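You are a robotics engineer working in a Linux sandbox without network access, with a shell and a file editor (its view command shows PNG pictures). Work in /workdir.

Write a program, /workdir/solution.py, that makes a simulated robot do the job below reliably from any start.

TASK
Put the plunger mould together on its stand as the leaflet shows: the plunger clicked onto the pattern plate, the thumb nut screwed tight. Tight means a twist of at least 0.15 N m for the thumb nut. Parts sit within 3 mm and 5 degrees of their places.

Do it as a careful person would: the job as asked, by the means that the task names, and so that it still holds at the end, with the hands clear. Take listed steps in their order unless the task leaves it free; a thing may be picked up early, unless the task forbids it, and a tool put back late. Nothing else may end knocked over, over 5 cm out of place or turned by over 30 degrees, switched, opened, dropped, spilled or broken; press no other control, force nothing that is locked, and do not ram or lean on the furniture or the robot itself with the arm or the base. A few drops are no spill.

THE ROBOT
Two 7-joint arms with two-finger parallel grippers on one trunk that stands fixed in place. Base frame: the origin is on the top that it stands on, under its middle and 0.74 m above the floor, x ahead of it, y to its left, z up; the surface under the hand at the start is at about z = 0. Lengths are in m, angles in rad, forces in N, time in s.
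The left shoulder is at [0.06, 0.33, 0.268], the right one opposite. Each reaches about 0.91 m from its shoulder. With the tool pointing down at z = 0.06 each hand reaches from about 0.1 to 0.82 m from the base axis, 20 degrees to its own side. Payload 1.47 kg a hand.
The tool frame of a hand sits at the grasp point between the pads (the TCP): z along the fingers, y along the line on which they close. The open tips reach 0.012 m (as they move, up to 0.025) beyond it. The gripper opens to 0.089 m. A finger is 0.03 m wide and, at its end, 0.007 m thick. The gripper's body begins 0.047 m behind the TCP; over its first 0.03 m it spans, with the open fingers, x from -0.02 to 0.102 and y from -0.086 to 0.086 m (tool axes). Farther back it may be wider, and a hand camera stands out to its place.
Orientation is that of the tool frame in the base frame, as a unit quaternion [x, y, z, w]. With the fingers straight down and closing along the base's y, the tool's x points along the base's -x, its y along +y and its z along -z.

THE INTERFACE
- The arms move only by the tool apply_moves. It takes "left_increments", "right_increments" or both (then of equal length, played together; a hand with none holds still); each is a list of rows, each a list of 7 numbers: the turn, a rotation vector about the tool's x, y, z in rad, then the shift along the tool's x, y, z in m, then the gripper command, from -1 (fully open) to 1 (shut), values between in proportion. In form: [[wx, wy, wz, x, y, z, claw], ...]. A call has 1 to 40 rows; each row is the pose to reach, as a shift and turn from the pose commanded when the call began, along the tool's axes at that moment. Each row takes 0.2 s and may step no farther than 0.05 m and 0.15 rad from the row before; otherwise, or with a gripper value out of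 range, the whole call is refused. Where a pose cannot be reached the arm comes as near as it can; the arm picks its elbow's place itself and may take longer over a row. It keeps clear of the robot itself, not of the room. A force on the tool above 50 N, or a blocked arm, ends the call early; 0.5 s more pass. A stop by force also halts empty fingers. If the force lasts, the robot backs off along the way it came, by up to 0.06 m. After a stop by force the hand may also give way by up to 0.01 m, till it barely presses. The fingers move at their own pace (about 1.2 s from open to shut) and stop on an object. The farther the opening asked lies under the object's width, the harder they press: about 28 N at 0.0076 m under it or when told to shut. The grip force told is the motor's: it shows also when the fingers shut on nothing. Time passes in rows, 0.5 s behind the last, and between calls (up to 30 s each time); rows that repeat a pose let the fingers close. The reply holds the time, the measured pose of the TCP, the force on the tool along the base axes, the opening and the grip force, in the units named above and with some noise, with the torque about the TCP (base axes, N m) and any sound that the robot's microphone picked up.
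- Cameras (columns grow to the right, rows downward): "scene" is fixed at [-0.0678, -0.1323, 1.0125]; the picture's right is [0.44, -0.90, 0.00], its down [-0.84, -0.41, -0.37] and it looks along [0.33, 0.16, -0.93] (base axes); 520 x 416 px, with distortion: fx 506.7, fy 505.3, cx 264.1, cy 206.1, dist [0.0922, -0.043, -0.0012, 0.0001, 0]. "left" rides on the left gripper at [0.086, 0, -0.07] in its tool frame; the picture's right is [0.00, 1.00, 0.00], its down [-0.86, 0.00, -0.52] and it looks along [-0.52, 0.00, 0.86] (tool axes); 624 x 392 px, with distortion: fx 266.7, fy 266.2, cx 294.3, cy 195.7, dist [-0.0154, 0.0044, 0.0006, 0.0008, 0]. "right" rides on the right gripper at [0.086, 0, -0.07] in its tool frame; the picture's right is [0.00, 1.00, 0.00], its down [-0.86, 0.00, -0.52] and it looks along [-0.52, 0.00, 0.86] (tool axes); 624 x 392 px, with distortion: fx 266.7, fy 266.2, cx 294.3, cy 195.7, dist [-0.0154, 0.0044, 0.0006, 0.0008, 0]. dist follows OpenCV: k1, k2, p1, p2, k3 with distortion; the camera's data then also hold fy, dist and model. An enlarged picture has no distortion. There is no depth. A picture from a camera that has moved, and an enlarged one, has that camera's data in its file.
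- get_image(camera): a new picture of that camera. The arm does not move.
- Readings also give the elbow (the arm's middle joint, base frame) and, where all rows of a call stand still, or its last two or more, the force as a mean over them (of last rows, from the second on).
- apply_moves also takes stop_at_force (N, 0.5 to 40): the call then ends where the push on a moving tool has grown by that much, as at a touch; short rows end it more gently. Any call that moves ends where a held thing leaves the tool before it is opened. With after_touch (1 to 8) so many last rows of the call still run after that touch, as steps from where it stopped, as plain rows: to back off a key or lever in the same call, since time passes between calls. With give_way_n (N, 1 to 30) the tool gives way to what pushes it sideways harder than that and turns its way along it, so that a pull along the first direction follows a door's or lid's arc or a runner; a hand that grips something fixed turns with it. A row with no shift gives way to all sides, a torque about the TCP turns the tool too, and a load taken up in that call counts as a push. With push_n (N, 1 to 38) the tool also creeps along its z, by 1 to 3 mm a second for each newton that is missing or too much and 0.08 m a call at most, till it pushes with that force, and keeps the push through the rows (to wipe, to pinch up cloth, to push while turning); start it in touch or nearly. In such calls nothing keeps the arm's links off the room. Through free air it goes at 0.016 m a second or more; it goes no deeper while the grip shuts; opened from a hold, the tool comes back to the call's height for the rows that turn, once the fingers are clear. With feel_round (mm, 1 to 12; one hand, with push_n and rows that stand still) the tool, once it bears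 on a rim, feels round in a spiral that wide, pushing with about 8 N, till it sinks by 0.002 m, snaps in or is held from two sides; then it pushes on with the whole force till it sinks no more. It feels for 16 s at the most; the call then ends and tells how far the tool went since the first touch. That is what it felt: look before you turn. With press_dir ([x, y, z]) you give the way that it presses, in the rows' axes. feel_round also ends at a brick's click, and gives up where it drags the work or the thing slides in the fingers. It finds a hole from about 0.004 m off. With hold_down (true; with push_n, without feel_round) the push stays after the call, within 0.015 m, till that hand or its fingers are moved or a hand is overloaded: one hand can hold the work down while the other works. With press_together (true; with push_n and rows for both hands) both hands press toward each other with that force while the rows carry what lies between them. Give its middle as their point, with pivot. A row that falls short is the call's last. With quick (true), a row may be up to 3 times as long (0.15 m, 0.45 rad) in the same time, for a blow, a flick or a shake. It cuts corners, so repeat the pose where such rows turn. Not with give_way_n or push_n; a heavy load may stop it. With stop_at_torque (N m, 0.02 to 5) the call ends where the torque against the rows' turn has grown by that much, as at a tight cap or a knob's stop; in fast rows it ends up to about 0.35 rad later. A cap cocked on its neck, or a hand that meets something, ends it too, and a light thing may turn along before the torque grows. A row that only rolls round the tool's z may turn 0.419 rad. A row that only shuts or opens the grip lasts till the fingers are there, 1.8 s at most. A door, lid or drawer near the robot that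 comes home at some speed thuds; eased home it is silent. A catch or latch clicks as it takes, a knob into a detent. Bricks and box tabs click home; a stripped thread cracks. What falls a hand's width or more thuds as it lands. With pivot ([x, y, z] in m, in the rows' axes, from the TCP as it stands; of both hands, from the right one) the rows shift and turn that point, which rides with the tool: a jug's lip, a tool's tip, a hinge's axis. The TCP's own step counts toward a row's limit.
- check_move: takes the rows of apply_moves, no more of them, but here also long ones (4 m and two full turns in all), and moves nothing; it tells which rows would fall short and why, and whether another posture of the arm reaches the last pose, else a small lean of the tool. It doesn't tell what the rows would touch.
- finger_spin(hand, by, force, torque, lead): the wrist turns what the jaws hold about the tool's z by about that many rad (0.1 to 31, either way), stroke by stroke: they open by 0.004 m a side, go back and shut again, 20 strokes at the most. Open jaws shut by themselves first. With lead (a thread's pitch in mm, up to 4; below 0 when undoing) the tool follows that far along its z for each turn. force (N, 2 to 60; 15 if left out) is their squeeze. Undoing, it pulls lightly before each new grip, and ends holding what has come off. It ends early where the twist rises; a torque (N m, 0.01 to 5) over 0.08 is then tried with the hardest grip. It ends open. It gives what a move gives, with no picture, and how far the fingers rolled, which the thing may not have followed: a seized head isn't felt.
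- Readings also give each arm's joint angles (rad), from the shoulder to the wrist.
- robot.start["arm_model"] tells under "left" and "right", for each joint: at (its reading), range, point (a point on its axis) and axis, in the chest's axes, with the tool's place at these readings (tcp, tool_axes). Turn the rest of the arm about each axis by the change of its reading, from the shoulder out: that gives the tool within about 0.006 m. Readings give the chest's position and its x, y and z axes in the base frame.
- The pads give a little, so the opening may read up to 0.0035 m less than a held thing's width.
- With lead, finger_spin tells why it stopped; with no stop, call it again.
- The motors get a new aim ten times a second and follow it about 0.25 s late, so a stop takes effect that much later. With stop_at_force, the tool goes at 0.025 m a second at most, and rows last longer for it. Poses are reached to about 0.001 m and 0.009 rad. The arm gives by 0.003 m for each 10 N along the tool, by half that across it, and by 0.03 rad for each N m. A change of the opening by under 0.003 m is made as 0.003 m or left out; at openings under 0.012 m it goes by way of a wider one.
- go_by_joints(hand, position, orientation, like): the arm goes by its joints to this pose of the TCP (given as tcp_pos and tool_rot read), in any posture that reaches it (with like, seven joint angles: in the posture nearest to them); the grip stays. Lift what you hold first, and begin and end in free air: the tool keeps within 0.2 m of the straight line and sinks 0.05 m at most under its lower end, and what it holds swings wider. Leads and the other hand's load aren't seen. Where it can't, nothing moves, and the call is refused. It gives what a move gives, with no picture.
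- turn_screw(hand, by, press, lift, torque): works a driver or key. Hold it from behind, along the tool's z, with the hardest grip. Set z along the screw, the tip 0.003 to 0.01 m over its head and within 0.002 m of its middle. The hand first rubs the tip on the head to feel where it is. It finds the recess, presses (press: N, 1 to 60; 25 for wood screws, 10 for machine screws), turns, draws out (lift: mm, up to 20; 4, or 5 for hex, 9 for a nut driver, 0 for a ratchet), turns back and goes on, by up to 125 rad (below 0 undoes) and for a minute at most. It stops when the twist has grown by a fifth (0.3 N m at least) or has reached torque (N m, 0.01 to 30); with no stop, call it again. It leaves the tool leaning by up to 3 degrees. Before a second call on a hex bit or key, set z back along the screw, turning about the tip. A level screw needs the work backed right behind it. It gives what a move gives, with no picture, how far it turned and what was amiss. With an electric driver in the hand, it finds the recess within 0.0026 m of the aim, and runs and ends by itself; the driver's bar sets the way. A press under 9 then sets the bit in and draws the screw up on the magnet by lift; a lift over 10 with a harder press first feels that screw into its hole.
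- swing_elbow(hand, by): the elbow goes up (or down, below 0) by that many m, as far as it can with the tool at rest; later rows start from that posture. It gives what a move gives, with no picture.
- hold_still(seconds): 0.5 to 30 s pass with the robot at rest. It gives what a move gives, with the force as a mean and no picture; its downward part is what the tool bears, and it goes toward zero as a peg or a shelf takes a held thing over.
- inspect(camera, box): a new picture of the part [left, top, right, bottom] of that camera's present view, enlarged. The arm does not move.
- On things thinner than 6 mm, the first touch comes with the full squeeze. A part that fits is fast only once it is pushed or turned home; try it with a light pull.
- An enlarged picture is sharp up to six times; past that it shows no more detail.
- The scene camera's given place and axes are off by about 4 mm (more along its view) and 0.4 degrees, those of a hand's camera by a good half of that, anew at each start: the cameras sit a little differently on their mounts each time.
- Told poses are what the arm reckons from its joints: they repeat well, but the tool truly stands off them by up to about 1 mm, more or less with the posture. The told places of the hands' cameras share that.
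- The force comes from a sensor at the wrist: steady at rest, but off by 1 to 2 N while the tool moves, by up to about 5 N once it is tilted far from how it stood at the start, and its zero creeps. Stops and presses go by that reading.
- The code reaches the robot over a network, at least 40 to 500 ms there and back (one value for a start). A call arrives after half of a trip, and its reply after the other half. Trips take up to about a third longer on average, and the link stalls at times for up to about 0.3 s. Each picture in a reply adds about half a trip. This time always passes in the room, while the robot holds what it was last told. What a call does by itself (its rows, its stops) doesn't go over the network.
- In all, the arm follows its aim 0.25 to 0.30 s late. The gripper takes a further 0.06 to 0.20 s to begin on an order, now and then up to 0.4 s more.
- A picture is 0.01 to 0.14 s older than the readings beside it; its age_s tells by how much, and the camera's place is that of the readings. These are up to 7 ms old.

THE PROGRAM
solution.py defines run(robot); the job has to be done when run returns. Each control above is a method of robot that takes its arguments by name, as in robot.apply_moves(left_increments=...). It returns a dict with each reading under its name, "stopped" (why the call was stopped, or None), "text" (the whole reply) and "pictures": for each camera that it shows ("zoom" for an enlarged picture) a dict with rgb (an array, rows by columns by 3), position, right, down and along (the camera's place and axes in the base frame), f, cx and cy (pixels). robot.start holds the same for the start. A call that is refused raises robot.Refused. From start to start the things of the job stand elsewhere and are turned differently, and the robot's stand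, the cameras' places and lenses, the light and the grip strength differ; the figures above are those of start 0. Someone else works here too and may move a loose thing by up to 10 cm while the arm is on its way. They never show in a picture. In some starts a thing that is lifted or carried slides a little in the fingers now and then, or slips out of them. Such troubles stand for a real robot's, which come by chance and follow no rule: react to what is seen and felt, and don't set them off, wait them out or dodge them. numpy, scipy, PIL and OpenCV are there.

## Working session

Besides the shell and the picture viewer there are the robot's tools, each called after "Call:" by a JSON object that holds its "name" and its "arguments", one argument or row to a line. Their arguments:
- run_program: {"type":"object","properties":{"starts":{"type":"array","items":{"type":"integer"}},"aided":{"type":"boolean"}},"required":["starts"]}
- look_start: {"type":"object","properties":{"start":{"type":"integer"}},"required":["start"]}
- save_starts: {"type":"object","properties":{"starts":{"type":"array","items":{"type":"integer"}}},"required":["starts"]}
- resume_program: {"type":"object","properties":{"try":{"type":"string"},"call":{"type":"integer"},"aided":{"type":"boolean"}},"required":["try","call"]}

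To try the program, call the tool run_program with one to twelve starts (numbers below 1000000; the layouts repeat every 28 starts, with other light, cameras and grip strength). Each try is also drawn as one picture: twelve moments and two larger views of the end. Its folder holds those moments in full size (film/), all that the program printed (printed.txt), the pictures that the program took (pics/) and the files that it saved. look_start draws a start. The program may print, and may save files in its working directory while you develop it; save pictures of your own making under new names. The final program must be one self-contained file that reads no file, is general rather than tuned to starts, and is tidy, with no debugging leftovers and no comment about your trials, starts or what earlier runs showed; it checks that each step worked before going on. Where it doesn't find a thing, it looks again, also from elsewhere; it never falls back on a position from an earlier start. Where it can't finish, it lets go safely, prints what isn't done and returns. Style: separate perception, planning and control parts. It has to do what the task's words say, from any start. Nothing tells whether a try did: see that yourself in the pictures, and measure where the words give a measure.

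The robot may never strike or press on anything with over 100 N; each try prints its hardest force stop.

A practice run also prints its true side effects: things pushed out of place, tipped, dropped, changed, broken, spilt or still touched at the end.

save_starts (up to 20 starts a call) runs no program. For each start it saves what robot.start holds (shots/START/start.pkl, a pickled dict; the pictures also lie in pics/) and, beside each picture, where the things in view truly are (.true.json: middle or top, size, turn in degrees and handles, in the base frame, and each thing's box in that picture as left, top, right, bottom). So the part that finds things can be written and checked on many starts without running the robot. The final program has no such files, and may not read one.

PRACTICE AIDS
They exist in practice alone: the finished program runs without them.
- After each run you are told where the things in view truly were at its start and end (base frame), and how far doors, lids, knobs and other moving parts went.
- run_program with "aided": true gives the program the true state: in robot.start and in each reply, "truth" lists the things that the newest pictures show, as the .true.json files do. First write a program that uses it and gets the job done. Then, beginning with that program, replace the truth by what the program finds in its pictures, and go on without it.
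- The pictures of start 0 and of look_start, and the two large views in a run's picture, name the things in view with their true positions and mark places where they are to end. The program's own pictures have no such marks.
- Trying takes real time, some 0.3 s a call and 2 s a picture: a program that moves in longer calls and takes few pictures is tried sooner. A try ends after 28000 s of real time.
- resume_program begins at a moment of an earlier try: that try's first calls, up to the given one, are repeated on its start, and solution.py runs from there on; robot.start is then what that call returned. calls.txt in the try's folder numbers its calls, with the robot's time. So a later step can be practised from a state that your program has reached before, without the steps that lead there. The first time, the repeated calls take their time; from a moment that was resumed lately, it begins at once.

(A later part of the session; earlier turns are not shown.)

```bash
cd /workdir && cat src/00_head.py src/10_things.py src/20_see.py
```

```text
"""Put the plunger mould together on its stand with a two-armed robot.

The file has five parts: geometry, what is known of the things, perception
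(pictures to poses), planning (poses to postures and paths) and control (the
robot's calls). The job at the end ties them together.
"""
import functools
import itertools
from dataclasses import dataclass, replace

import cv2
import numpy as np
from scipy.sparse.csgraph import dijkstra
from scipy.spatial.transform import Rotation

HANDS = ("left", "right")
X, Y, Z = np.eye(3)


class Trouble(Exception):
    """A step did not work out; it may be tried again."""


class Refusal(Trouble):
    """The robot refused a call, and nothing moved."""


# =============================================================================
# Geometry: poses are 4 x 4 matrices, alone or in stacks
# =============================================================================

def norm(v):
    return np.linalg.norm(v, axis=-1)


def unit(v):
    return v / np.maximum(norm(v), 1e-12)[..., None]


def wrap(angle, period=2 * np.pi):
    return (angle + period / 2) % period - period / 2


def heading(angle):
    return np.array([np.cos(angle), np.sin(angle), 0.0])


def pose(rotation=np.eye(3), position=(0, 0, 0)):
    matrix = np.eye(4)
    matrix[:3, :3], matrix[:3, 3] = rotation, position
    return matrix


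def shift(vector):
    return pose(position=vector)


def turn(vector):
    return pose(Rotation.from_rotvec(vector).as_matrix())


def turned_about(frame, vector, point):
    """The pose after a turn about an axis through a point, both in the base frame."""
    return shift(point) @ turn(vector) @ shift(-np.asarray(point)) @ frame


def inverse(frame):
    return np.linalg.inv(frame)


def carry(frame, points):
    """Points given in a frame, expressed in the frame's parent."""
    return np.asarray(points) @ np.swapaxes(frame[..., :3, :3], -1, -2) + frame[..., None, :3, 3]


def place_of(frame):
    return frame[..., :3, 3]


def axis_of(frame):
    return frame[..., :3, 2]


def rotation_vector(frame):
    return Rotation.from_matrix(frame[..., :3, :3]).as_rotvec()


def angle_between(a, b):
    return np.arccos(np.clip(np.sum(unit(a) * unit(b), -1), -1, 1))


# =============================================================================
# The things: each has its origin in the middle of its underside, z along its axis
# =============================================================================

UPRIGHT, LYING, UPSIDE_DOWN = 0.0, np.pi / 2, np.pi
SQUARE = ((1, 1), (-1, 1), (-1, -1), (1, -1))
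LOBE_DEPTH = 0.001


@dataclass(frozen=True, eq=False)
class Kind:
    """A body of revolution, or a bar or block if it has sides."""
    name: str
    colour: str
    outline_mm: tuple               # (radius, height) from the bottom up
    tilts: tuple = (UPRIGHT,)       # the leans of its axis in which it can rest
    sides: tuple = ()               # half length and half width
    hole_mm: float = 0              # half the width of the hole in its top
    blunt_mm: tuple = ()            # corners of the outline that show no edge, nor does the wall above them
    lobes: int = 0                  # round its widest part
    coloured: tuple = (0, 1)        # the heights between which it has its colour
    falls: tuple = ()               # further leans in which it may rest after a fall
    reversible: bool = False        # its two ends are alike

    @property
    def outline(self):
        return np.array(self.outline_mm) / 1000

    @property
    def height(self):
        return self.outline[-1, 1]

    @property
    def radius(self):
        return self.outline[:, 0].max()

    def ring(self, radius, height):
        """The corners of its cross-section at a corner of the outline."""
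        if self.sides:
            return np.array([(x * self.sides[0], y * self.sides[1], height) for x, y in SQUARE])
        points = circle(radius, height, int(np.clip(radius * 6000, 24, 96)))
        if self.lobes and radius == self.radius:
            points[:, :2] *= 1 - LOBE_DEPTH / radius * np.sin(self.lobes / 2
                                                              * np.arctan2(points[:, 1:2], points[:, :1])) ** 2
        return points

    def holes(self):
        half = self.hole_mm / 1000
        square = np.array([(x * half, y * half, self.height) for x, y in SQUARE])
        return [square if self.sides else circle(half, self.height, 32)] if half else []

    def pieces(self, heights=(0, 1)):
        """Clouds of points whose convex hulls make up the body."""
        if self.sides:
            return [np.r_[self.ring(0, 0), self.ring(0, self.height)]]
        return [np.r_[circle(*low, 20), circle(*high, 20)] for low, high in itertools.pairwise(self.outline)
                if heights[0] <= low[1] < high[1] <= heights[1]]

    def has_heading(self, tilt):
        """Whether it matters which way it points when it rests with a tilt."""
        return bool(self.sides) or tilt not in (UPRIGHT, UPSIDE_DOWN)

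    def resting(self, xy, yaw=0.0, tilt=UPRIGHT):
        """Its pose on the table, with its middle over xy."""
        frame = turn(Z * yaw) @ turn((-X if self.sides else Y) * tilt)
        lowest = np.min(self.outline[:, 1] * np.cos(tilt)
                        - (self.sides[1] if self.sides else self.outline[:, 0]) * np.sin(tilt))
        middle = axis_of(frame) * self.height / 2
        return shift([xy[0] - middle[0], xy[1] - middle[1], -lowest]) @ frame

    def contains(self, points, skin=0.0):
        """Which points, given in its own frame, lie deeper inside than skin."""
        height = points[..., 2]
        within = (height > skin) & (height < self.height - skin)
        if self.sides:
            return within & np.all(np.abs(points[..., :2]) < np.subtract(self.sides, skin), -1)
        radii, heights = self.outline[:, 0], self.outline[:, 1] + 1e-9 * np.arange(len(self.outline))
        wall = np.minimum(np.interp(height - skin, heights, radii), np.interp(height + skin, heights, radii))
        return within & (norm(points[..., :2]) < wall - skin - LOBE_DEPTH * bool(self.lobes))


def circle(radius, height, count):
    angles = np.arange(count) * 2 * np.pi / count
    return np.c_[radius * np.cos(angles), radius * np.sin(angles), np.full(count, height)]


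STAND = Kind("stand", "dark or wood", ((45, 0), (45, 14), (22.5, 14), (22.5, 48), (16.5, 48), (14.5, 52)))
PLATE = Kind("pattern plate", "pink", ((23.4, 0), (23.4, 11.6), (5.75, 11.6), (5.75, 17.8), (5.25, 19.4)),
             falls=(LYING, UPSIDE_DOWN))
PLUNGER = Kind("plunger", "green",
               ((23.25, 0), (23.25, 10.8), (4.6, 10.8), (4.6, 84), (3.4, 84), (3.4, 98), (3, 98), (3, 108.8), (2, 110)),
               tilts=(np.radians(101.8), UPRIGHT), blunt_mm=((3.4, 84), (3.4, 98)), coloured=(0, 0.085))
BARREL = Kind("barrel", "grey", ((27.5, 0), (27.5, 64), (11, 64), (11, 74)), (UPRIGHT, LYING), hole_mm=5.6,
              falls=(np.radians(149), UPSIDE_DOWN))
SPRING = Kind("spring", "grey", ((7, 0), (7.5, 0.8), (7.5, 44), (7, 45)), (UPRIGHT, LYING),
              blunt_mm=((7, 0), (7, 45)), reversible=True)
COLLAR = Kind("collar", "yellow", ((11.85, 0), (11.85, 10)), hole_mm=6.45, falls=(LYING,), reversible=True)
HANDLE = Kind("handle", "green", ((41.5, 0), (41.5, 14)), sides=(0.0395, 0.0106), hole_mm=3.8,
              falls=(LYING,), reversible=True)
NUT = Kind("thumb nut", "pink", ((7, 0), (7, 4.85), (13.95, 4.85), (13.95, 17), (11, 19)), lobes=8,
           coloured=(0.0048, 1), falls=(LYING, UPSIDE_DOWN))
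SHANK = Kind("square shank", "grey", ((5, 0), (5, 14)), sides=(0.0035, 0.0035))
BLOCK = Kind("peg block", "wood", ((42.5, 0), (42.5, 12)), sides=(0.03, 0.03))
TUB = Kind("tub", "yellow", ((55, 0), (55, 112), (56, 112), (56, 128)), coloured=(0.11, 1))
PARTS = (PLATE, PLUNGER, BARREL, SPRING, COLLAR, HANDLE, NUT)
# The height of each part's underside over the table in the finished mould.
SEAT = {STAND: 0.0, PLATE: 0.048, PLUNGER: 0.060, BARREL: 0.014, SPRING: 0.088, COLLAR: 0.133,
        HANDLE: 0.144, NUT: 0.158}
# The leaflet's easel, seen from its side: (back from its front edge, height); and its width.
EASEL, EASEL_WIDTH = np.array([(0, 0), (0.134, 0.265), (0.14, 0.265), (0.193, 0)]), 0.42


@dataclass(frozen=True, eq=False)
class Thing:
    """A kind of thing at a pose."""
    kind: Kind
    frame: np.ndarray

    @property
    def middle(self):
        return place_of(self.frame) + axis_of(self.frame) * self.kind.height / 2

    @property
    def tilt(self):
        return angle_between(axis_of(self.frame), Z)

    @property
    def top(self):
        return place_of(self.frame) + axis_of(self.frame) * self.kind.height

    @property
    def rest(self):
        """The tilt of the way of resting that it is nearest to."""
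        return min(self.kind.tilts + self.kind.falls, key=lambda tilt: abs(tilt - self.tilt))

    @property
    def yaw(self):
        return np.arctan2(-self.frame[0, 1], self.frame[1, 1])

    def pieces(self, heights=(0, 1)):
        return [carry(self.frame, piece) for piece in self.kind.pieces(heights)]

    def bare_pieces(self, eye):
        """The pieces that hide some of its colour from an eye."""
        low = self.kind.coloured[0]
        return self.pieces((0, low + 1e-4)) if low and (eye - place_of(self.frame)) @ axis_of(self.frame) < low else []

    def moved(self, by):
        return Thing(self.kind, by @ self.frame)

    def contains(self, points, skin=0.0):
        return self.kind.contains((points - place_of(self.frame)) @ self.frame[:3, :3], skin)


# =============================================================================
# Perception: finding the table, the leaflet and the things
# =============================================================================

# Colours as (log red/green, log blue/green), counted from the table's, and how far they stray.
CHROMA = {"pink": (.70, .64, .30), "yellow": (.10, -.70, .18), "green": (-.81, -.15, .25),
          "wood": (.125, -.15, .09), "neutral": (-.11, .21, .10)}
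CELL = 0.005
# A hand's camera in its tool frame, as drawn: x to the picture's right, y down the picture, z along the view.
CAMERA = pose(np.transpose([Y, unit(np.array([-.85587, 0, -.51719])), unit(np.array([-.51719, 0, .85587]))]),
              (0.0857, 0, -0.07))


class Picture:
    """A picture with its lens, taken by a camera at a pose."""

    def __init__(self, data, camera):
        self.rgb = data["rgb"]
        self.height, self.width = self.rgb.shape[:2]
        self.position, self.axes = place_of(camera), camera[:3, :3].T
        self.focal = np.array([data["f"], data.get("fy", data["f"])])
        self.centre = np.array([data["cx"], data["cy"]])
        self.distortion = np.array(data.get("dist", np.zeros(5)), float)

    def depth(self, points):
        return (points - self.position) @ self.axes[2]

    def project(self, points):
        """Pixels (column, row) of points; those beside or behind the camera come out far off."""
        local = (points - self.position) @ self.axes.T
        xy = np.clip(local[..., :2] / np.maximum(local[..., 2:], 1e-3), -8, 8)
        k1, k2, p1, p2, k3 = self.distortion
        x, y = np.moveaxis(np.clip(xy, -1.5, 1.5), -1, 0)
        r2 = x * x + y * y
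        bend = r2 * (k1 + r2 * (k2 + r2 * k3))
        extra = np.stack([x * bend + 2 * p1 * x * y + p2 * (r2 + 2 * x * x),
                          y * bend + 2 * p2 * x * y + p1 * (r2 + 2 * y * y)], -1)
        return (xy + extra) * self.focal + self.centre

    def inside(self, pixels, border=0):
        return np.all((pixels >= border) & (pixels <= np.array([self.width, self.height]) - 1 - border), -1)

    def ray(self, pixel):
        xy = cv2.undistortPoints(np.reshape((pixel - self.centre) / self.focal, (1, 1, 2)), np.eye(3), self.distortion)
        return np.append(xy, 1) @ self.axes

    def at_height(self, pixel, height):
        ray = self.ray(pixel)
        return self.position + ray * (height - self.position[2]) / min(ray[2], -1e-3)

    def log_colour(self, blur):
        return np.log(cv2.GaussianBlur(self.rgb.astype(np.float32), (0, 0), blur) + 3)


def sample(image, pixels, outside=0.0):
    """The image's values at the pixels (rows, columns, 2)."""
    return cv2.remap(image, pixels.astype(np.float32), None, cv2.INTER_LINEAR, borderValue=(outside,) * 4)


def paint(mask, clouds, value=1):
    """Fill the convex hull of each cloud of pixels."""
    for cloud in clouds:
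        corners = np.round(np.clip(cloud, -5000, 5000) * 16).astype(np.int32)
        cv2.fillConvexPoly(mask, cv2.convexHull(corners), value, shift=4)
    return mask


def ball_clouds(picture, centres, radii):
    """The outlines of balls in a picture."""
    sight = unit(centres - picture.position)
    ahead = (sight @ picture.axes[2] > 0.3) & (picture.depth(centres) > 1.2 * radii)
    across = unit(np.cross(sight, picture.axes[1]))
    rim = circle(1, 0, 12)[:, :2] @ np.stack([across, np.cross(sight, across)], 1)
    return picture.project((centres[:, None] + radii[:, None, None] * rim)[ahead])


def table_colours(picture):
    """The colours (chroma, chroma, log brightness) that a picture has on the table ahead of the robot."""
    x, y = np.meshgrid(np.arange(0.1, 0.45, CELL), np.arange(-0.3, 0.4, CELL))
    colour = sample(picture.log_colour(1.5), picture.project(np.stack([x, y, 0 * x], -1)), np.nan).reshape(-1, 3)
    colour = colour[np.isfinite(colour).all(1) & (colour[:, 1] > 3.6)]
    return np.c_[colour[:, 0] - colour[:, 1], colour[:, 2] - colour[:, 1], colour[:, 1]]


def white_balance(pictures):
    """The table's colour as one camera sees it: the yellower of the two commonest hues, the other being grey."""
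    colours = np.concatenate([table_colours(picture) for picture in pictures])
    guesses = colours[::max(1, len(colours) // 300)]
    near = norm(colours[None, ::5, :2] - guesses[:, None, :2]) < 0.05
    greyer = norm(colours[None, ::5, :2] - guesses[:, None, :2] - CHROMA["neutral"][:2]) < 0.05
    best = guesses[np.argmax(near.sum(1) + np.minimum(greyer.sum(1), 20 * near.sum(1)))]
    return np.median(colours[norm(colours[:, :2] - best[:2]) < 0.06], 0)


def colour_masks(picture, balance):
    """The pixels of each colour."""
    colour = picture.log_colour(0.7)
    chroma = colour[..., ::2] - colour[..., 1:2] - balance[:2]
    light = colour[..., 1] - balance[2]
    masks = {}
    for name, (a, b, stray) in CHROMA.items():
        share = chroma @ np.array([a, b]) / (a * a + b * b)
        masks[name] = (share > (0.38 if name == "neutral"
                                else 0.5)) & (share < 2.3) & (norm(chroma - share[..., None] * (a, b)) < stray)
    masks["table"] = (norm(chroma) < 0.09) & (light > -1.0)
    masks["floor"] = (chroma @ unit(np.array(CHROMA["neutral"][:2])) > 0.42) & (chroma[..., 0] < -0.2) & (light > -1.0)
    dark = (light < -0.55) & (chroma[..., 1] > 0.08) & ~masks["pink"] & ~masks["green"]
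    masks["dark or wood"] = dark | masks["wood"]
    masks["grey"] = masks["neutral"] & (light > -0.8)
    return masks


def colour_patch(things, eye, shape, project):
    """Where things show their colours to an eye, in a picture of a shape."""
    patch = paint(np.zeros(shape, np.uint8),
                  [project(piece) for thing in things for piece in thing.pieces(thing.kind.coloured)])
    return paint(patch, [project(piece) for thing in things for piece in thing.bare_pieces(eye)], 0)


def colour_share(picture, balance, part):
    """How much of what should have a part's colour in a picture has it."""
    patch = colour_patch([part], picture.position, picture.rgb.shape[:2], picture.project) > 0
    return np.sum(colour_masks(picture, balance)[part.kind.colour] & patch) / max(patch.sum(), 1)


def has_colour(picture, balance, part):
    """Whether a picture has a part's colour where that would be. Grey tells nothing."""
    return part.kind.colour == "grey" or colour_share(picture, balance, part) > 0.25


class View:
    """A hand camera's whole picture, sorted into colours, with the robot left out."""

    def __init__(self, picture, balance, robot_balls):
        self.picture = picture
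        self.hidden = paint(np.zeros(picture.rgb.shape[:2], np.uint8), ball_clouds(picture, *robot_balls)) > 0
        self.hidden[-picture.height // 10:] = True
        self.masks = {name: mask & ~self.hidden for name, mask in colour_masks(picture, balance).items()}

    def shows(self, name, points):
        """Whether the picture has a colour where the points (rows, columns, 3) would be."""
        return sample(self.masks[name].view(np.uint8), self.picture.project(points)) > 0

    def covered_by(self, clouds, border):
        """The pixels that convex bodies cover, and a border round them."""
        pixels = [self.picture.project(cloud) for cloud in clouds if self.picture.depth(cloud).max() > 0.02]
        mask = paint(np.zeros(self.hidden.shape, np.uint8), pixels)
        return cv2.dilate(mask, np.ones((2 * border + 1,) * 2, np.uint8)) > 0


@dataclass(frozen=True)
class Table:
    """The table's edges (outward normal, distance, whether a wall stands there) and the leaflet's easel."""
    edges: tuple
    easel: np.ndarray

    def beyond(self, points):
        """How far points lie beyond the nearest edge; below zero on the table."""
        return np.max([points @ normal - distance for normal, distance, _ in self.edges], 0)

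    def has_room_for(self, point):
        return self.beyond(point) < 0 and self.easel_distance(point) > 0.002

    def easel_corners(self, above=0.0):
        """The corners of the easel, or of its part above a height."""
        profile = np.vstack([EASEL[0] + (EASEL[1] - EASEL[0]) * above / EASEL[1, 1], EASEL[1:]])
        return carry(self.easel,
                     [(back, side * EASEL_WIDTH / 2, height) for back, height in profile for side in (-1, 1)])

    def easel_distance(self, points):
        local = (points - place_of(self.easel)) @ self.easel[:3, :3]
        normals = unit(np.diff(EASEL, axis=0)[:, ::-1] * (-1, 1))
        outside = np.max(local[..., ::2] @ normals.T - np.sum(EASEL[:-1] * normals, 1), -1)
        beside = np.abs(local[..., 1]) - EASEL_WIDTH / 2
        return np.where((outside > 0) & (beside > 0), np.hypot(outside, beside), np.maximum(outside, beside))


def find_table(views):
    """The table's rectangle, which of its edges have a wall, and the easel on it."""
    x, y = np.meshgrid(np.arange(-0.8, 1.3, CELL), np.arange(-1.2, 1.2, CELL))
    ground = np.stack([x, y, 0 * x], -1)
    top = np.any([view.shows("table", ground) for view in views], 0)
    solid = cv2.morphologyEx(top.view(np.uint8), cv2.MORPH_OPEN, np.ones((7, 7), np.uint8))
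    count, labels, stats, _ = cv2.connectedComponentsWithStats(solid)
    if count < 2:
        raise Trouble("the table is not in view")
    cells = ground[labels == 1 + np.argmax(stats[1:, cv2.CC_STAT_AREA])]
    angle = np.radians(cv2.minAreaRect(cells[:, :2].astype(np.float32))[2])
    edges = []
    for quarter in range(4):
        normal, along = heading(angle + quarter * np.pi / 2), heading(angle + (quarter + 1) * np.pi / 2)
        distance = np.quantile(cells @ normal, 0.998)
        strip = (np.linspace((cells @ along).min(), (cells @ along).max(), 80)[:, None, None] * along
                 + (distance + np.linspace(0.03, 0.15, 8))[:, None] * normal)
        open_room = sum(view.shows(name, strip).sum() for view in views for name in ("floor", "green"))
        wall = sum(view.shows("grey", strip).sum() for view in views)
        edges.append((normal, distance, open_room < 0.2 * wall + 20))
    off_table = Table(tuple(edges), None).beyond(ground) > 0
    return Table(tuple(edges), find_easel(views, ground[::2, ::2], top[::2, ::2], off_table[::2, ::2]))


def find_easel(views, ground, top, off_table):
    """The easel's pose: in the middle of its front edge, with x toward its back."""
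    half = EASEL_WIDTH / 2
    offsets = ground[:51, :51] - ground[25, 25]
    guesses = []
    for yaw in np.radians(np.arange(0, 360, 5)):
        back, side = offsets @ heading(yaw), np.abs(offsets @ heading(yaw + np.pi / 2))
        under, before = [(side < half) & (back > low) & (back < high) for low, high in ((0, 0.1), (-0.03, 0))]
        score = (cv2.filter2D((~top & ~off_table).astype(np.float32), -1, under / under.sum())
                 + cv2.filter2D(top.astype(np.float32), -1, before / before.sum()))
        guesses.append((score.max(), *ground[np.unravel_index(score.argmax(), score.shape)][:2], yaw))

    def face(side, share):
        return share * EASEL[1, 0], side, share * EASEL[1, 1]

    rim = [(side * half, share, side, 0) for side in (-1, 1) for share in np.linspace(0.03, 0.6, 12)]
    rim += [(side, 0, 0, -1) for side in np.linspace(-half, half, 16)]
    inner = np.array([face(s - step * ds, share - 3.4 * step * dh) for s, share, ds, dh in rim
                      for step in (.003, .009, .02, .04)])
    outer = np.array([np.add(face(s, share), (step * dh, step * ds, 0)) for s, share, ds, dh in rim
                      for step in (.003, .009, .02, .04)])

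    def fit(guess):
        frame = shift([*guess[:2], 0]) @ turn(Z * guess[2])
        seen = sum(view.shows("table", carry(frame, np.stack([outer, inner]))).sum(1) for view in views)
        return seen[0] - 2.0 * seen[1], frame

    best = max((np.array(guess[1:]) for guess in sorted(guesses)[-6:]), key=lambda guess: fit(guess)[0])
    for step in (0.03, 0.02, 0.02, 0.01, 0.01, 0.005, 0.005, 0.002):
        near = [best + step * (a * heading(best[2]) / 2 + b * heading(best[2] + np.pi / 2) + 3 * c * Z)
                for a, b, c in itertools.product((0, -1, 1), repeat=3)]
        best = max(near, key=lambda guess: fit(guess)[0])
    return fit(best)[1]


def evidence_of(mask, gaps=3):
    """+1 where a mask is set, once its gaps of so many pixels are filled, and -1 elsewhere."""
    return 2 * cv2.morphologyEx(mask.view(np.uint8), cv2.MORPH_CLOSE,
                                np.ones((gaps, gaps), np.uint8)).astype(np.float32) - 1


def match_colour(picture, evidence, things, reach):
    """Slide the things' outline by up to reach (m). Gives (agreement, share in view, pixels, the things there)."""
    pieces = [piece for thing in things for piece in thing.pieces(thing.kind.coloured)]
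    middle = pieces[0].mean(0)
    spot = picture.project(middle)
    if min(picture.depth(piece).min() for piece in pieces) < 0.04 or not picture.inside(spot):
        return 0.0, 0.0, 0, things
    cloud = picture.project(np.concatenate(pieces))
    low, high = cloud.min(0), cloud.max(0)
    scale = max(1.0, (high - low).max() / 70)
    rim = max(2, round(0.1 * (high - low).min() / scale))
    slide = int(np.ceil(reach * picture.focal[0] / picture.depth(middle) / scale))
    origin = low / scale - rim - 1
    size = np.ceil((high - low) / scale).astype(int) + 2 * rim + 3
    inner = colour_patch(things, picture.position, size[::-1] * 3,
                         lambda piece: (picture.project(piece) / scale - origin) * 3 + 1)
    inner = cv2.resize(inner.astype(np.float32), size, interpolation=cv2.INTER_AREA)
    outer = cv2.dilate(inner, np.ones((2 * rim + 1,) * 2)) - inner
    window = cv2.warpAffine(evidence, np.c_[scale * np.eye(2), (origin - slide) * scale], size + 2 * slide,
                            flags=cv2.INTER_LINEAR | cv2.WARP_INVERSE_MAP)
    weights = inner / inner.sum() - outer / outer.sum()
    _, best, _, (column, row) = cv2.minMaxLoc(cv2.matchTemplate(window, weights, cv2.TM_CCORR))
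    seen = np.abs(window[row:row + size[1], column:column + size[0]]) > 0.01
    moved = picture.at_height(spot + (np.array([column, row]) - slide) * scale, middle[2]) - middle
    return (best / max(np.sum(np.abs(weights) * seen), 0.5), np.sum(inner * seen) / inner.sum(),
            inner.sum() * scale ** 2, [thing.moved(shift(moved)) for thing in things])


class Search:
    """Looks for things in views by laying their outlines over the patches of their colour."""

    def __init__(self, views, table, falls):
        """With falls, things are also looked for in the ways that they rest in only after a fall."""
        self.views, self.table, self.falls = views, table, falls
        self.blind, self.off_table, self.easel = [], [], []
        for view in views:
            self.blind.append(view.hidden | view.covered_by([table.easel_corners(above=0.04 * falls)], 4))
            self.easel.append(view.covered_by([table.easel_corners()], 3))
            columns, rows = np.meshgrid(np.arange(view.picture.width), np.arange(view.picture.height))
            rays = np.dstack([(np.dstack([columns, rows]) - view.picture.centre) / view.picture.focal,
                              1 + 0 * rows]) @ view.picture.axes
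            ground = view.picture.position - rays * view.picture.position[2] / np.minimum(rays[..., 2:], -1e-3)
            self.off_table.append(table.beyond(ground) > -0.012)

    def explain(self, things):
        """Leave out of further searches what these things cover."""
        for blind, view in zip(self.blind, self.views):
            blind |= view.covered_by([piece for thing in things for piece in thing.pieces()], 1)

    def evidence(self, index, colours):
        """+1 where a view has one of the colours, -1 where it has none, 0 where it cannot tell."""
        mask = np.any([self.views[index].masks[colour] for colour in colours], 0)
        blind = (self.blind[index] | (self.off_table[index] & bool(colours - {"yellow", "pink"}))
                 | (self.easel[index] & bool(colours - {"yellow", "pink", "green"})))
        return evidence_of(mask) * ~blind

    def proposals(self, picture, evidence, kind, riders):
        """For each patch of the right colour and size, the best fit in each way of resting."""
        def merit(found):
            return found[0] * np.sqrt(found[1])

        _, _, stats, centres = cv2.connectedComponentsWithStats((evidence > 0).view(np.uint8))
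        for area, centre in zip(stats[1:, cv2.CC_STAT_AREA], centres[1:]):
            for tilt in kind.tilts + kind.falls * self.falls:
                def lay(xy, yaw):
                    frame = kind.resting(xy, yaw, tilt)
                    return [Thing(kind, frame)] + [rider.moved(frame) for rider in riders]

                def fit(yaw, xy):
                    middle = np.mean([piece.mean(0) for piece in lay((0, 0), yaw)[0].pieces(kind.coloured)], 0)
                    xy = (picture.at_height(centre, middle[2]) - middle)[:2] if xy is None else xy
                    return (*match_colour(picture, evidence, lay(xy, yaw), 0.3 * size), yaw)

                size = max(2 * kind.radius, kind.height, *(rider.middle[2] for rider in riders))
                spot = picture.at_height(centre, kind.height / 2)
                pixels = 2 * kind.radius * kind.height * (picture.focal[0] / norm(spot - picture.position)) ** 2
                if area < max(12, 0.1 * pixels) or self.table.beyond(spot) > 0.03:
                    continue
                turns = kind.has_heading(tilt)
                best = max((fit(yaw, None) for yaw in np.radians(np.arange(0, 360, 20) if turns else [0])), key=merit)
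                if best[0] > 0.25:
                    for step in (0.17, 0.08, 0.04) if turns else (0,):
                        best = max((fit(best[4] + change, best[3][0].middle) for change in {0, -step, step}), key=merit)
                    if best[0] > 0.45 and best[1] > 0.3:
                        yield best[3]

    def find(self, kind, riders=(), expected=None):
        """The thing of this kind that the views bear out best, or None. Riders sit on it, given in its frame."""
        colours = {kind.colour} | {rider.kind.colour for rider in riders}
        views = [(view.picture, self.evidence(index, colours)) for index, view in enumerate(self.views)]
        best_support, best = 0.0, None
        tried = []
        for things in (found for view in views for found in self.proposals(*view, kind, riders)):
            if any(np.allclose(things[0].frame[:3, 2:], other[:3, 2:], atol=0.003) for other in tried):
                continue
            tried.append(things[0].frame)
            fits = [match_colour(*view, things, 0.008) for view in views]
            weights = [share ** 2 * min(1.0, np.sqrt(pixels) / 20) for _, share, pixels, _ in fits]
            support = sum(weight * (fit[0] - 0.55) for weight, fit in zip(weights, fits))
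            if expected is not None and norm(things[0].middle - expected.middle) < 0.015:
                support += 0.08
            if support > max(best_support, 0.04) and self.table.has_room_for(things[0].middle):
                trust = [fit[1] ** 2 * fit[2] * max(fit[0] - 0.45, 0) ** 2 for fit in fits]
                middle = np.average([fit[3][0].middle for fit in fits], 0, trust)
                best_support, best = support, things[0].moved(shift(middle - things[0].middle))
        return best


def find_things(views, table, known, riders):
    """The things by kind, where the views show them or else as known. The riders sit on the stand, in its frame."""
    search, found = Search(views, table, falls=bool(known)), {}
    for kind in (TUB, STAND, BLOCK, PLATE, NUT, COLLAR, PLUNGER, HANDLE, BARREL, SPRING):
        if not any(rider.kind is kind for rider in riders):
            thing = search.find(kind, riders if kind is STAND else (), known.get(kind)) or known.get(kind)
            if thing:
                found[kind] = thing
                search.explain([thing] + [rider.moved(thing.frame) for rider in riders if kind is STAND])
    return found
```

```bash
cd /workdir && cat src/25_fit.py src/27_measure.py src/30_kin.py
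```

```text
# =============================================================================
# Perception: measuring close up, by fitting edges
# =============================================================================

def along_polygon(corners, spacing=0.0012):
    """Points on a closed polygon's sides, and the sides' directions."""
    sides = [(np.linspace(a, b, 2 * int(np.clip(norm(b - a) / spacing, 1, 30)) + 1)[1::2], unit(b - a))
             for a, b in zip(corners, np.roll(corners, -1, 0))]
    return np.concatenate([points for points, _ in sides]), np.concatenate([way + 0 * points for points, way in sides])


def edges_of(thing, eye):
    """Points on a thing's edges and on its outline from the eye, with the edges' directions."""
    kind = thing.kind
    eye = (eye - place_of(thing.frame)) @ thing.frame[:3, :3]
    rings = [kind.ring(*corner) for corner in kind.outline]
    polygons = [ring for ring, corner in zip(rings, kind.outline_mm) if corner not in kind.blunt_mm] + kind.holes()
    for (low, high), corner in zip(itertools.pairwise(rings), kind.outline_mm):
        if high[0, 2] - low[0, 2] > 0.005 and corner not in kind.blunt_mm:
            aside = np.arctan2(np.cross(eye, low - eye)[:, 2], -(low - eye)[:, :2] @ eye[:2])
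            polygons += [np.array([low[i], high[i]])
                         for i in (range(4) if kind.sides else (aside.argmin(), aside.argmax()))]
    found = [along_polygon(polygon) if len(polygon) > 2 else [half[:len(half) // 2] for half in along_polygon(polygon)]
             for polygon in polygons]
    points, ways = (np.concatenate(column) for column in zip(*found))
    return carry(thing.frame, points), ways @ thing.frame[:3, :3].T


def unobstructed(points, eye, things):
    """Which points the eye sees past the things."""
    rays = points[:, None] + unit(eye - points)[:, None] * np.r_[0.0005, 0.001, np.arange(0.002, 0.15, 0.002)][:, None]
    return ~np.any([thing.contains(rays, 0.00015).any(1) for thing in things] + [points[:, 2] < -0.004], 0)


def finger_blocks(tool, gap):
    """The fingers as things, a little oversize."""
    finger = Kind("finger", "", ((20, 0), (20, 70)), sides=(0.017, 0.008))
    return [Thing(finger, tool @ shift([0, side * (gap / 2 + 0.0072), finger_reach(gap) - 0.069])) for side in (-1, 1)]


class Slopes:
    """How fast a picture's colours change, across any direction."""

    def __init__(self, picture, gaps=0):
        """Gaps up to so many pixels wide, as between a spring's turns, are filled in and count as a colour."""
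        self.picture = picture
        colour, roughness = picture.log_colour(0.9), []
        if gaps:
            disc = cv2.getStructuringElement(cv2.MORPH_ELLIPSE, (gaps, gaps))
            filled, worn = (cv2.morphologyEx(colour, way, disc) for way in (cv2.MORPH_CLOSE, cv2.MORPH_OPEN))
            rough = cv2.morphologyEx(np.minimum((filled - worn).mean(-1), 0.35), cv2.MORPH_CLOSE, disc)
            colour, roughness = cv2.GaussianBlur(filled, (0, 0), 0.7), [cv2.GaussianBlur(rough, (0, 0), 1)]
        channels = np.dstack([colour.mean(-1), colour[..., 0] - colour[..., 1],
                              colour[..., 2] - colour[..., 1], *roughness])
        self.down, self.right = (np.ascontiguousarray(slope) for slope in np.gradient(channels, axis=(0, 1)))

    def across(self, pixels, normals):
        """The slope at pixels (n, k, 2) along their normals (n, 2)."""
        return norm(sample(self.right, pixels) * normals[:, None, :1]
                    + sample(self.down, pixels) * normals[:, None, 1:])

    def lay(self, points, ways):
        """The pixels of edge points, and the edges' normals there."""
        pixels = self.picture.project(points)
        return pixels, unit(self.picture.project(points + 1e-4 * ways) - pixels)[:, ::-1] * (1, -1)

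    def best_slide(self, points, ways, reach):
        """The shift in pixels, up to reach, that lays most points on edges, and how well."""
        pixels, normals = self.lay(points, ways)
        best = np.zeros(2)
        for span, step, stride in ((reach, 2, max(1, len(points) // 150)), (2, 1, 1)):
            slides = best + np.array(list(itertools.product(np.arange(-(span // step), span // step + 1) * step,
                                                            repeat=2)))
            slope = self.across(pixels[::stride, None] + slides, normals[::stride])
            merit = (slope ** 2 / (slope ** 2 + 0.02 ** 2)).mean(0)
            best = slides[merit.argmax()]
        return merit.max(), best

    def nearest(self, pixels, normals, reach):
        """For each point, how far along its normal the likeliest edge lies, and that edge's slope."""
        offsets = np.arange(-2 * reach, 2 * reach + 0.1, 0.5)
        slope = self.across(pixels[:, None] + offsets[:, None] * normals[:, None], normals)
        before, here, after = slope[:, :-2], slope[:, 1:-1], slope[:, 2:]
        merit = (here >= before) * (here > after) * here / (here + 0.02) * np.exp(-0.5 * (offsets[1:-1] / reach) ** 2)
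        peak = np.arange(len(pixels)), merit.argmax(1)
        fraction = 0.5 * (before - after)[peak] / np.minimum((before - 2 * here + after)[peak], -1e-9)
        return offsets[1:-1][peak[1]] + 0.5 * np.clip(fraction, -1, 1), here[peak] * (merit[peak] > 0)


def fit_edges(slopes, model, pivot, doubts, reach, starts=np.zeros((1, 6))):
    """The motion that lays a model on a picture's edges, and the share of its edges that are then found.

    The model gives its visible edge points for a motion. The pivot is a frame, and doubts says how far the model
    may have shifted along (m) and turned about (rad) its axes. The search goes reach (m) sideways from each start.
    """
    picture = slopes.picture
    reach = int(reach * picture.focal[0] / picture.depth(place_of(pivot))) + 1

    def motion(state):
        return pivot @ shift(state[:3]) @ turn(state[3:]) @ inverse(pivot)

    def visible(state, border):
        points, ways = model(motion(state))
        keep = picture.inside(picture.project(points),
                              border) & (norm(np.cross(ways, unit(points - picture.position))) > 0.1)
        return points[keep], ways[keep]

    def refined(state, start, points, normals, offsets, weights):
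        here = picture.project(points)
        back = carry(inverse(motion(state)), points)
        rates = np.array([np.sum((picture.project(carry(motion(state + step), back)) - here) * normals, 1) / 1e-5
                          for step in 1e-5 * np.eye(6)]).T
        weights = weights * min(1.0, 60 / max(weights.sum(), 1))
        prior = 1 / np.maximum(doubts, 1e-6) ** 2
        return state + np.linalg.solve(rates.T * weights @ rates + np.diag(prior),
                                       rates.T * weights @ offsets - prior * (state - start))

    tries = []
    for start in starts:
        points, ways = visible(start, 0)
        if len(points) > 15:
            tries.append((*slopes.best_slide(points, ways, reach), start, points, ways))
    if not tries:
        return np.eye(4), 0.0
    _, slide, start, points, ways = max(tries, key=lambda found: found[0])
    normals = slopes.lay(points, ways)[1]
    state = refined(start, start, points, normals, normals @ slide, np.ones(len(points)))
    for window in (4, 3, 3, 2, 1.5, 1.5):
        points, ways = visible(state, 4)
        if len(points) < 15:
            return np.eye(4), 0.0
        pixels, normals = slopes.lay(points, ways)
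        offsets, slope = slopes.nearest(pixels, normals, window)
        weights = slope ** 2 / (slope ** 2 + 0.012 ** 2) / (1 + (offsets / (0.6 * window)) ** 2)
        state = refined(state, start, points, normals, offsets, weights)
    return motion(state), np.mean((np.abs(offsets) < 1.6) & (slope > 0.008))


def spring_gaps(picture, thing):
    """The width in pixels of the gaps between a spring's turns; 0 for any other thing."""
    return int(0.0035 * picture.focal[0] / picture.depth(thing.middle)) | 1 if thing.kind is SPRING else 0


def measure(picture, things, blockers, pivot, doubts, reach, starts=np.zeros((1, 6))):
    """The motion that brings things, as one body, to where a close picture shows them; and how well they fit."""
    def model(motion):
        moved = [thing.moved(motion) for thing in things]
        points, ways = (np.concatenate(column)
                        for column in zip(*(edges_of(thing, picture.position) for thing in moved)))
        keep = unobstructed(points, picture.position, moved + blockers)
        return points[keep], ways[keep]

    return fit_edges(Slopes(picture, spring_gaps(picture, things[0])), model, pivot, np.asarray(doubts), reach, starts)


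# Edges of an open finger in the tool frame, with y counted from its pad (mm).
FINGER_EDGES = (((15.1, 2.5, 11.2), (15.1, 6, 11.2)), ((11.1, -.12, 11.27), (-9.9, -.08, 11.27)),
                ((-12.9, -.63, 7.3), (-12.9, -.67, -15.7)), ((15.1, 7.35, 9.3), (15.1, 7.37, .3)))
GOOD_FIT = 0.5


def camera_mount(pictures, gap):
    """Where a hand's camera truly sits, from the open fingers in pictures with different backgrounds."""
    edges = np.array(FINGER_EDGES) / 1000 + Y * gap / 2
    edges = np.r_[edges, edges * (1, -1, 1)]
    points = np.concatenate([np.linspace(a, b, 12) for a, b in edges])
    ways = np.repeat(unit(edges[:, 1] - edges[:, 0]), 12, 0)
    brightest = Picture({**pictures[0], "rgb": np.max([data["rgb"] for data in pictures], 0) + 100.0}, CAMERA)
    starts = np.arange(-0.0105, 0.011, 0.0015)[:, None] * np.r_[unit(Z * 0.012 - place_of(CAMERA)), 0, 0, 0]
    motion, share = fit_edges(Slopes(brightest), lambda motion: (carry(motion, points), ways @ motion[:3, :3].T),
                              shift(Z * 0.012), np.array([0.004] * 3 + [0.002] * 3), 0.008, starts)
    return inverse(motion) @ CAMERA if share > 0.7 else CAMERA


def steps(axis, values):
    """Starts for a fit that differ in one of its six figures."""
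    return np.outer(values, np.eye(6)[axis])


def fit_resting(picture, part, blockers, reach):
    """A part on the table where the edges fit it best, and how well they do."""
    turns = part.kind.has_heading(part.rest)
    starts = steps(5, (0, -0.08, 0.08, -0.16, 0.16) if turns else (0, -0.2, 0.2, 0.4) if part.kind.lobes else (0,))
    doubts = (0.01, 0.01, 0.0005, 0.003, 0.003, 0.2 if turns or part.kind.lobes else 0)
    motion, share = measure(picture, [part], blockers, shift(part.middle), doubts, reach, starts)
    return part.moved(motion), share


def measure_resting(picture, part, blockers):
    """A part on the table, or None if it is not about there."""
    seen, share = fit_resting(picture, part, blockers, 0.013)
    return seen if share > GOOD_FIT else None


def measure_fallen(picture, part, blockers, balance):
    """A part that rests about there in any of its ways, or None. Its colour proposes poses; its edges settle them."""
    kind, best_merit, best = part.kind, GOOD_FIT, None
    evidence = evidence_of(colour_masks(picture, balance)[kind.colour], spring_gaps(picture, part) or 3)
    for tilt in kind.tilts + kind.falls:
        yaws = np.arange(0, np.pi if kind.reversible else 2 * np.pi, 0.15) if kind.has_heading(tilt) else [0]
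        matches = [match_colour(picture, evidence, [Thing(kind, kind.resting(part.middle, yaw, tilt))], 0.022)
                   for yaw in yaws]
        merits = np.array([match[0] for match in matches])
        peaks = [i for i in np.argsort(-merits) if merits[i] >= max(merits[i - 1], merits[(i + 1) % len(merits)])]
        for guess in (matches[i][3][0] for i in peaks[:3]):
            seen, share = fit_resting(picture, guess, blockers, 0.004)
            agreement = match_colour(picture, evidence, [seen], 0.004 if kind is SPRING else 0.0005)[0]
            merit = share + agreement - 0.5 - 60 * abs(seen.middle[2] - guess.middle[2])
            if share > 0.8 * GOOD_FIT and merit > best_merit:
                best_merit, best = merit, seen
    return best


def measure_held(picture, part, tool, gap, blockers):
    """A part between the pads, where it may have slid or swung; or None."""
    pads = tool @ shift(Z * (finger_reach(gap) - 0.01))
    starts = np.r_[steps(4, (0, -0.1, 0.1, -0.2, 0.2)), steps(2, (0.004, 0.008))]
    doubts = (0.004, 0.0005, 0.004, 0.004, 0.03, 0.004)
    motion, share = measure(picture, [part], blockers + finger_blocks(tool, gap), pads, doubts, 0.008, starts)
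    return part.moved(motion) if share > GOOD_FIT else None


def measure_mould(picture, parts, blockers, reach):
    """How far parts of the mould stand aside of where they were thought to be, or None."""
    top = max((part.top for part in parts), key=lambda point: point[2])
    motion, share = measure(picture, parts, blockers, shift(top), (0.01, 0.01, 0.0005, 0.003, 0.003, 0), reach)
    return (carry(motion, [top])[0] - top) * (1, 1, 0) if share > GOOD_FIT else None


def measure_height(picture, part, blockers, rise, any_yaw=False):
    """A part on the mould's axis at the height at which it sits, up to rise over the given one; or None."""
    doubts = (0.0007, 0.0007, 0.01, 0.01, 0.01, 0.1 if part.kind.sides or part.kind.lobes else 0)
    yaws = np.arange(0, np.pi, 0.09) if any_yaw and part.kind.sides else (0,)
    starts = np.reshape(steps(2, np.arange(0, rise + 0.001, 0.003))[:, None] + steps(5, yaws), (-1, 6))
    motion, share = measure(picture, [part], blockers, shift(part.middle), doubts, 0.002, starts)
    return part.moved(motion) if share > GOOD_FIT else None


def measure_hanging(picture, part, blockers):
    """A part that hangs on the mould, or None if it is not about there."""
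    doubts = (0.001, 0.001, 0.003, 0.02, 0.02, 0.1 if part.kind.sides else 0)
    motion, share = measure(picture, [part], blockers, shift(part.middle), doubts, 0.004)
    return part.moved(motion) if share > GOOD_FIT else None


def measure_yaw(picture, part, blockers, period):
    """A bar or the square shank as it is turned about the mould's axis, or None."""
    motion, share = measure(picture, [part], blockers, shift(part.middle),
                            (0.001, 0.001, 0.0005, 0.003, 0.003, 0.2), 0.001,
                            steps(5, np.linspace(-period / 2, period / 2, round(period / 0.09), endpoint=False)))
    return part.moved(motion) if share > GOOD_FIT else None


# =============================================================================
# Planning: the robot's body, the free room, paths and grips
# =============================================================================

FULL_GAP = 0.089
STRETCHED = 0.7     # the elbow's angle below which the arm is too nearly straight to work
NO_BALLS = np.zeros((0, 4))
# Capsules (link, end, end, radius) of the right arm with all joints at zero, from its foot.
LINKS = (
    (0, (0, 0, .03), (0, 0, .16), .05), (1, (0, 0, .21), (0, 0, .267), .05),
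    (2, (0, -.01, .267), (0, .06, .267), .05), (2, (0, .07, .3), (0, .07, .36), .047),
    (2, (0, .03, .38), (0, 0, .39), .047), (3, (0, 0, .43), (.0525, 0, .56), .047),
    (4, (.0525, -.035, .56), (.0525, -.065, .56), .045), (4, (.03, -.065, .59), (-.025, -.06, .65), .043),
    (4, (-.025, -.02, .665), (-.025, 0, .76), .042), (5, (-.025, -.03, .795), (-.025, -.06, .83), .037),
    (5, (-.025, -.06, .867), (-.025, -.06, .9035), .037), (6, (-.025, 0, .9035), (-.101, 0, .9035), .041),
    (6, (-.101, 0, .94), (-.101, 0, .975), .041))
# Balls (x, y, z, radius) of the gripper's body and camera in the tool frame.
HAND_BODY = (
    (0, 0, -.135, .043), (0, .045, -.165, .018), (0, -.045, -.165, .018),
    (0, .03, -.105, .032), (0, -.03, -.105, .032), (0, .035, -.068, .023), (0, -.035, -.068, .023),
    (0, 0, -.068, .023), (-.04, .015, -.102, .025), (-.04, -.015, -.102, .025),
    (.05, 0, -.115, .02), (.072, 0, -.098, .02), (.09, 0, -.077, .027))
# Capsules (end, end, radius) of the mast between the arms.
MAST = (((0, 0, -.03), (0, 0, .02), .052), ((0, 0, .04), (0, 0, .09), .035), ((-.08, 0, .12), (-.08, 0, .12), .03),
        ((-.08, .012, .1), (.07, .012, .1), .017), ((-.08, -.012, .1), (.07, -.012, .1), .017),
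        ((0, 0, .1), (-.12, 0, .7), .025), ((-.13, 0, .8), (-.13, 0, .8), .11))


def finger_reach(gap):
    """How far the fingertips reach beyond the TCP at an opening."""
    return np.sqrt(0.055 ** 2 - (gap / 2 - 0.0089) ** 2) - 0.03


def finger_balls(gap):
    """Balls (x, y, z, radius) of the fingers and their knuckles in the tool frame."""
    tip, half = finger_reach(gap), gap / 2
    one = [(x, half + .004, tip - back, .007) for x in (-.009, 0, .009) for back in (.007, .019)]
    one += [(x, half + .007, tip - .034, .011) for x in (-.006, .006)]
    one += [(0, half + .013, tip - .055, .018), (0, half + .022, tip - .076, .021)]
    return np.array(one + [(x, -y, z, r) for x, y, z, r in one])


class Chain:
    """The kinematics of one arm, and the balls that stand for its links."""

    def __init__(self, start, hand):
        model = start["arm_model"][hand]
        chest = pose(np.transpose(start["chest axes"]), start["chest position"])
        self.limits = np.array(model["range"])
        self.limits[3, 0] = STRETCHED
        self.points = carry(chest, model["point"])
        self.axes = unit(np.array(model["axis"]) @ chest[:3, :3].T)
        tool = chest @ pose(np.transpose(model["tool_axes"]), model["tcp"])
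        to_zero = self.frames(-np.array(model["at"]))
        self.points = carry(to_zero[:7], self.points[:, None])[:, 0]
        self.axes = np.einsum("kij,kj->ki", to_zero[:7, :3, :3], self.axes)
        self.tool_at_zero = to_zero[7] @ tool
        self.foot = self.points[0] * (1, 1, 0)
        self.sense = np.sign(self.axes[0, 2])
        balls = [(link, *(point * (1, self.sense, 1) + self.foot), radius) for link, a, b, radius in LINKS
                 for point in np.linspace(a, b, 1 + int(np.ceil(norm(np.subtract(a, b)) / 0.045)))]
        self.ball_links = np.array([ball[0] for ball in balls])
        self.link_balls = np.array([ball[1:] for ball in balls])

    def frames(self, joints):
        """How each link has moved away from its place at zero: (..., 8, 4, 4)."""
        skew = np.cross(np.eye(3), self.axes[:, None])
        angle = joints[..., None, None]
        steps = np.zeros(joints.shape + (4, 4))
        steps[..., :3, :3] = np.eye(3) + np.sin(angle) * skew + (1 - np.cos(angle)) * (skew @ skew)
        steps[..., :3, 3] = self.points - (steps[..., :3, :3] @ self.points[..., None])[..., 0]
        steps[..., 3, 3] = 1
        frames = np.empty(joints.shape[:-1] + (8, 4, 4))
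        frames[..., 0, :, :] = np.eye(4)
        for i in range(7):
            frames[..., i + 1, :, :] = frames[..., i, :, :] @ steps[..., i, :, :]
        return frames

    def tool(self, joints):
        return self.frames(joints)[..., 7, :, :] @ self.tool_at_zero

    def balls(self, joints, tool_balls):
        """Centres (..., n, 3) and radii (n) of the links' balls, followed by those given in the tool frame."""
        frames = self.frames(joints)
        own = frames[..., self.ball_links, :3, :]
        links = (own[..., :3] @ self.link_balls[:, :3, None])[..., 0] + own[..., 3]
        hand = carry(frames[..., 7, :, :] @ self.tool_at_zero, tool_balls[:, :3])
        return np.concatenate([links, hand], -2), np.r_[self.link_balls[:, 3], tool_balls[:, 3]]

    def slack(self, joints):
        """The least distance of any joint from its limits."""
        return np.minimum(joints - self.limits[:, 0], self.limits[:, 1] - joints).min(-1)

    def solve(self, targets, joints, elbow=None, rounds=8):
        """Postures (n, 7) near the given ones that reach the targets, and whether they do.

        With elbow, the elbow is also drawn that far aside of the arm's upright plane.
        """
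        joints = np.array(joints, float)
        aside = unit(np.cross(Z, self.wrist(targets) - self.foot))
        for i in range(rounds + 1):
            frames = self.frames(joints)
            tool = frames[:, 7] @ self.tool_at_zero
            points = (frames[:, :7, :3, :3] @ self.points[..., None])[..., 0] + frames[:, :7, :3, 3]
            axes = (frames[:, :7, :3, :3] @ self.axes[..., None])[..., 0]
            twist = np.cross(np.swapaxes(tool[:, :3, :3], 1, 2), np.swapaxes(targets[:, :3, :3], 1, 2)).sum(1) / 2
            miss = np.c_[place_of(targets) - place_of(tool), 0.3 * twist]
            if i == rounds:
                break
            rates = np.concatenate([np.cross(axes, place_of(tool)[:, None] - points), 0.3 * axes], -1)
            if elbow is not None and i < rounds - 4:
                swing = np.einsum("nkj,nj->nk", np.cross(axes, points[:, 3:4] - points), aside) * (np.arange(7) < 3)
                rates = np.concatenate([rates, 0.5 * swing[..., None]], -1)
                miss = np.c_[miss, 0.5 * (elbow - np.sum((points[:, 3] - self.foot) * aside, -1))]
            gram = np.swapaxes(rates, 1,
                               2) @ rates + (2e-5 + 0.02 * np.sum(miss ** 2, -1))[:, None, None] * np.eye(miss.shape[1])
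            step = (rates @ np.linalg.solve(gram, miss[..., None]))[..., 0]
            joints += step / np.maximum(1, np.abs(step).max(-1, keepdims=True) / 0.5)
        aligned = np.einsum("nij,nij->n", tool[:, :3, :3], targets[:, :3, :3]) > 2.9
        return joints, aligned & (norm(miss) < 5e-4)

    def wrist(self, targets):
        return place_of(targets) - 0.247 * axis_of(targets)

    def postures(self, targets, elbows=(0, -.07, .07, -.14, .14, -.2, .2)):
        """All sorts of postures for the targets: (index of the target, joints)."""
        offset = self.wrist(targets) - self.foot
        bearing = np.arctan2(offset[:, 1], offset[:, 0]) * self.sense
        bends = (1.1, -0.7) if axis_of(targets)[:, 2].max() > -0.8 else (1.1,)
        index, elbow, bend = np.array(list(itertools.product(range(len(targets)), elbows, bends))).T
        index = index.astype(int)
        seeds = np.zeros((len(index), 7))
        seeds[:, 0], seeds[:, 3], seeds[:, 5] = bearing[index], 1.9, bend
        seeds[:, 1] = np.clip(2.5 * (norm(offset[index, :2]) - 0.38), -0.9, 0.9)
        seeds[:, 1] += 0.15 * np.sign(seeds[:, 1])
        roll = inverse(self.tool(seeds)) @ targets[index]
        seeds[:, 6] = self.sense * np.arctan2(roll[:, 1, 0] - roll[:, 0, 1], roll[:, 0, 0] + roll[:, 1, 1])
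        joints, reached = self.solve(targets[index], seeds, elbow, rounds=18)
        joints = wrap(joints)
        return index[reached], joints[reached]
```

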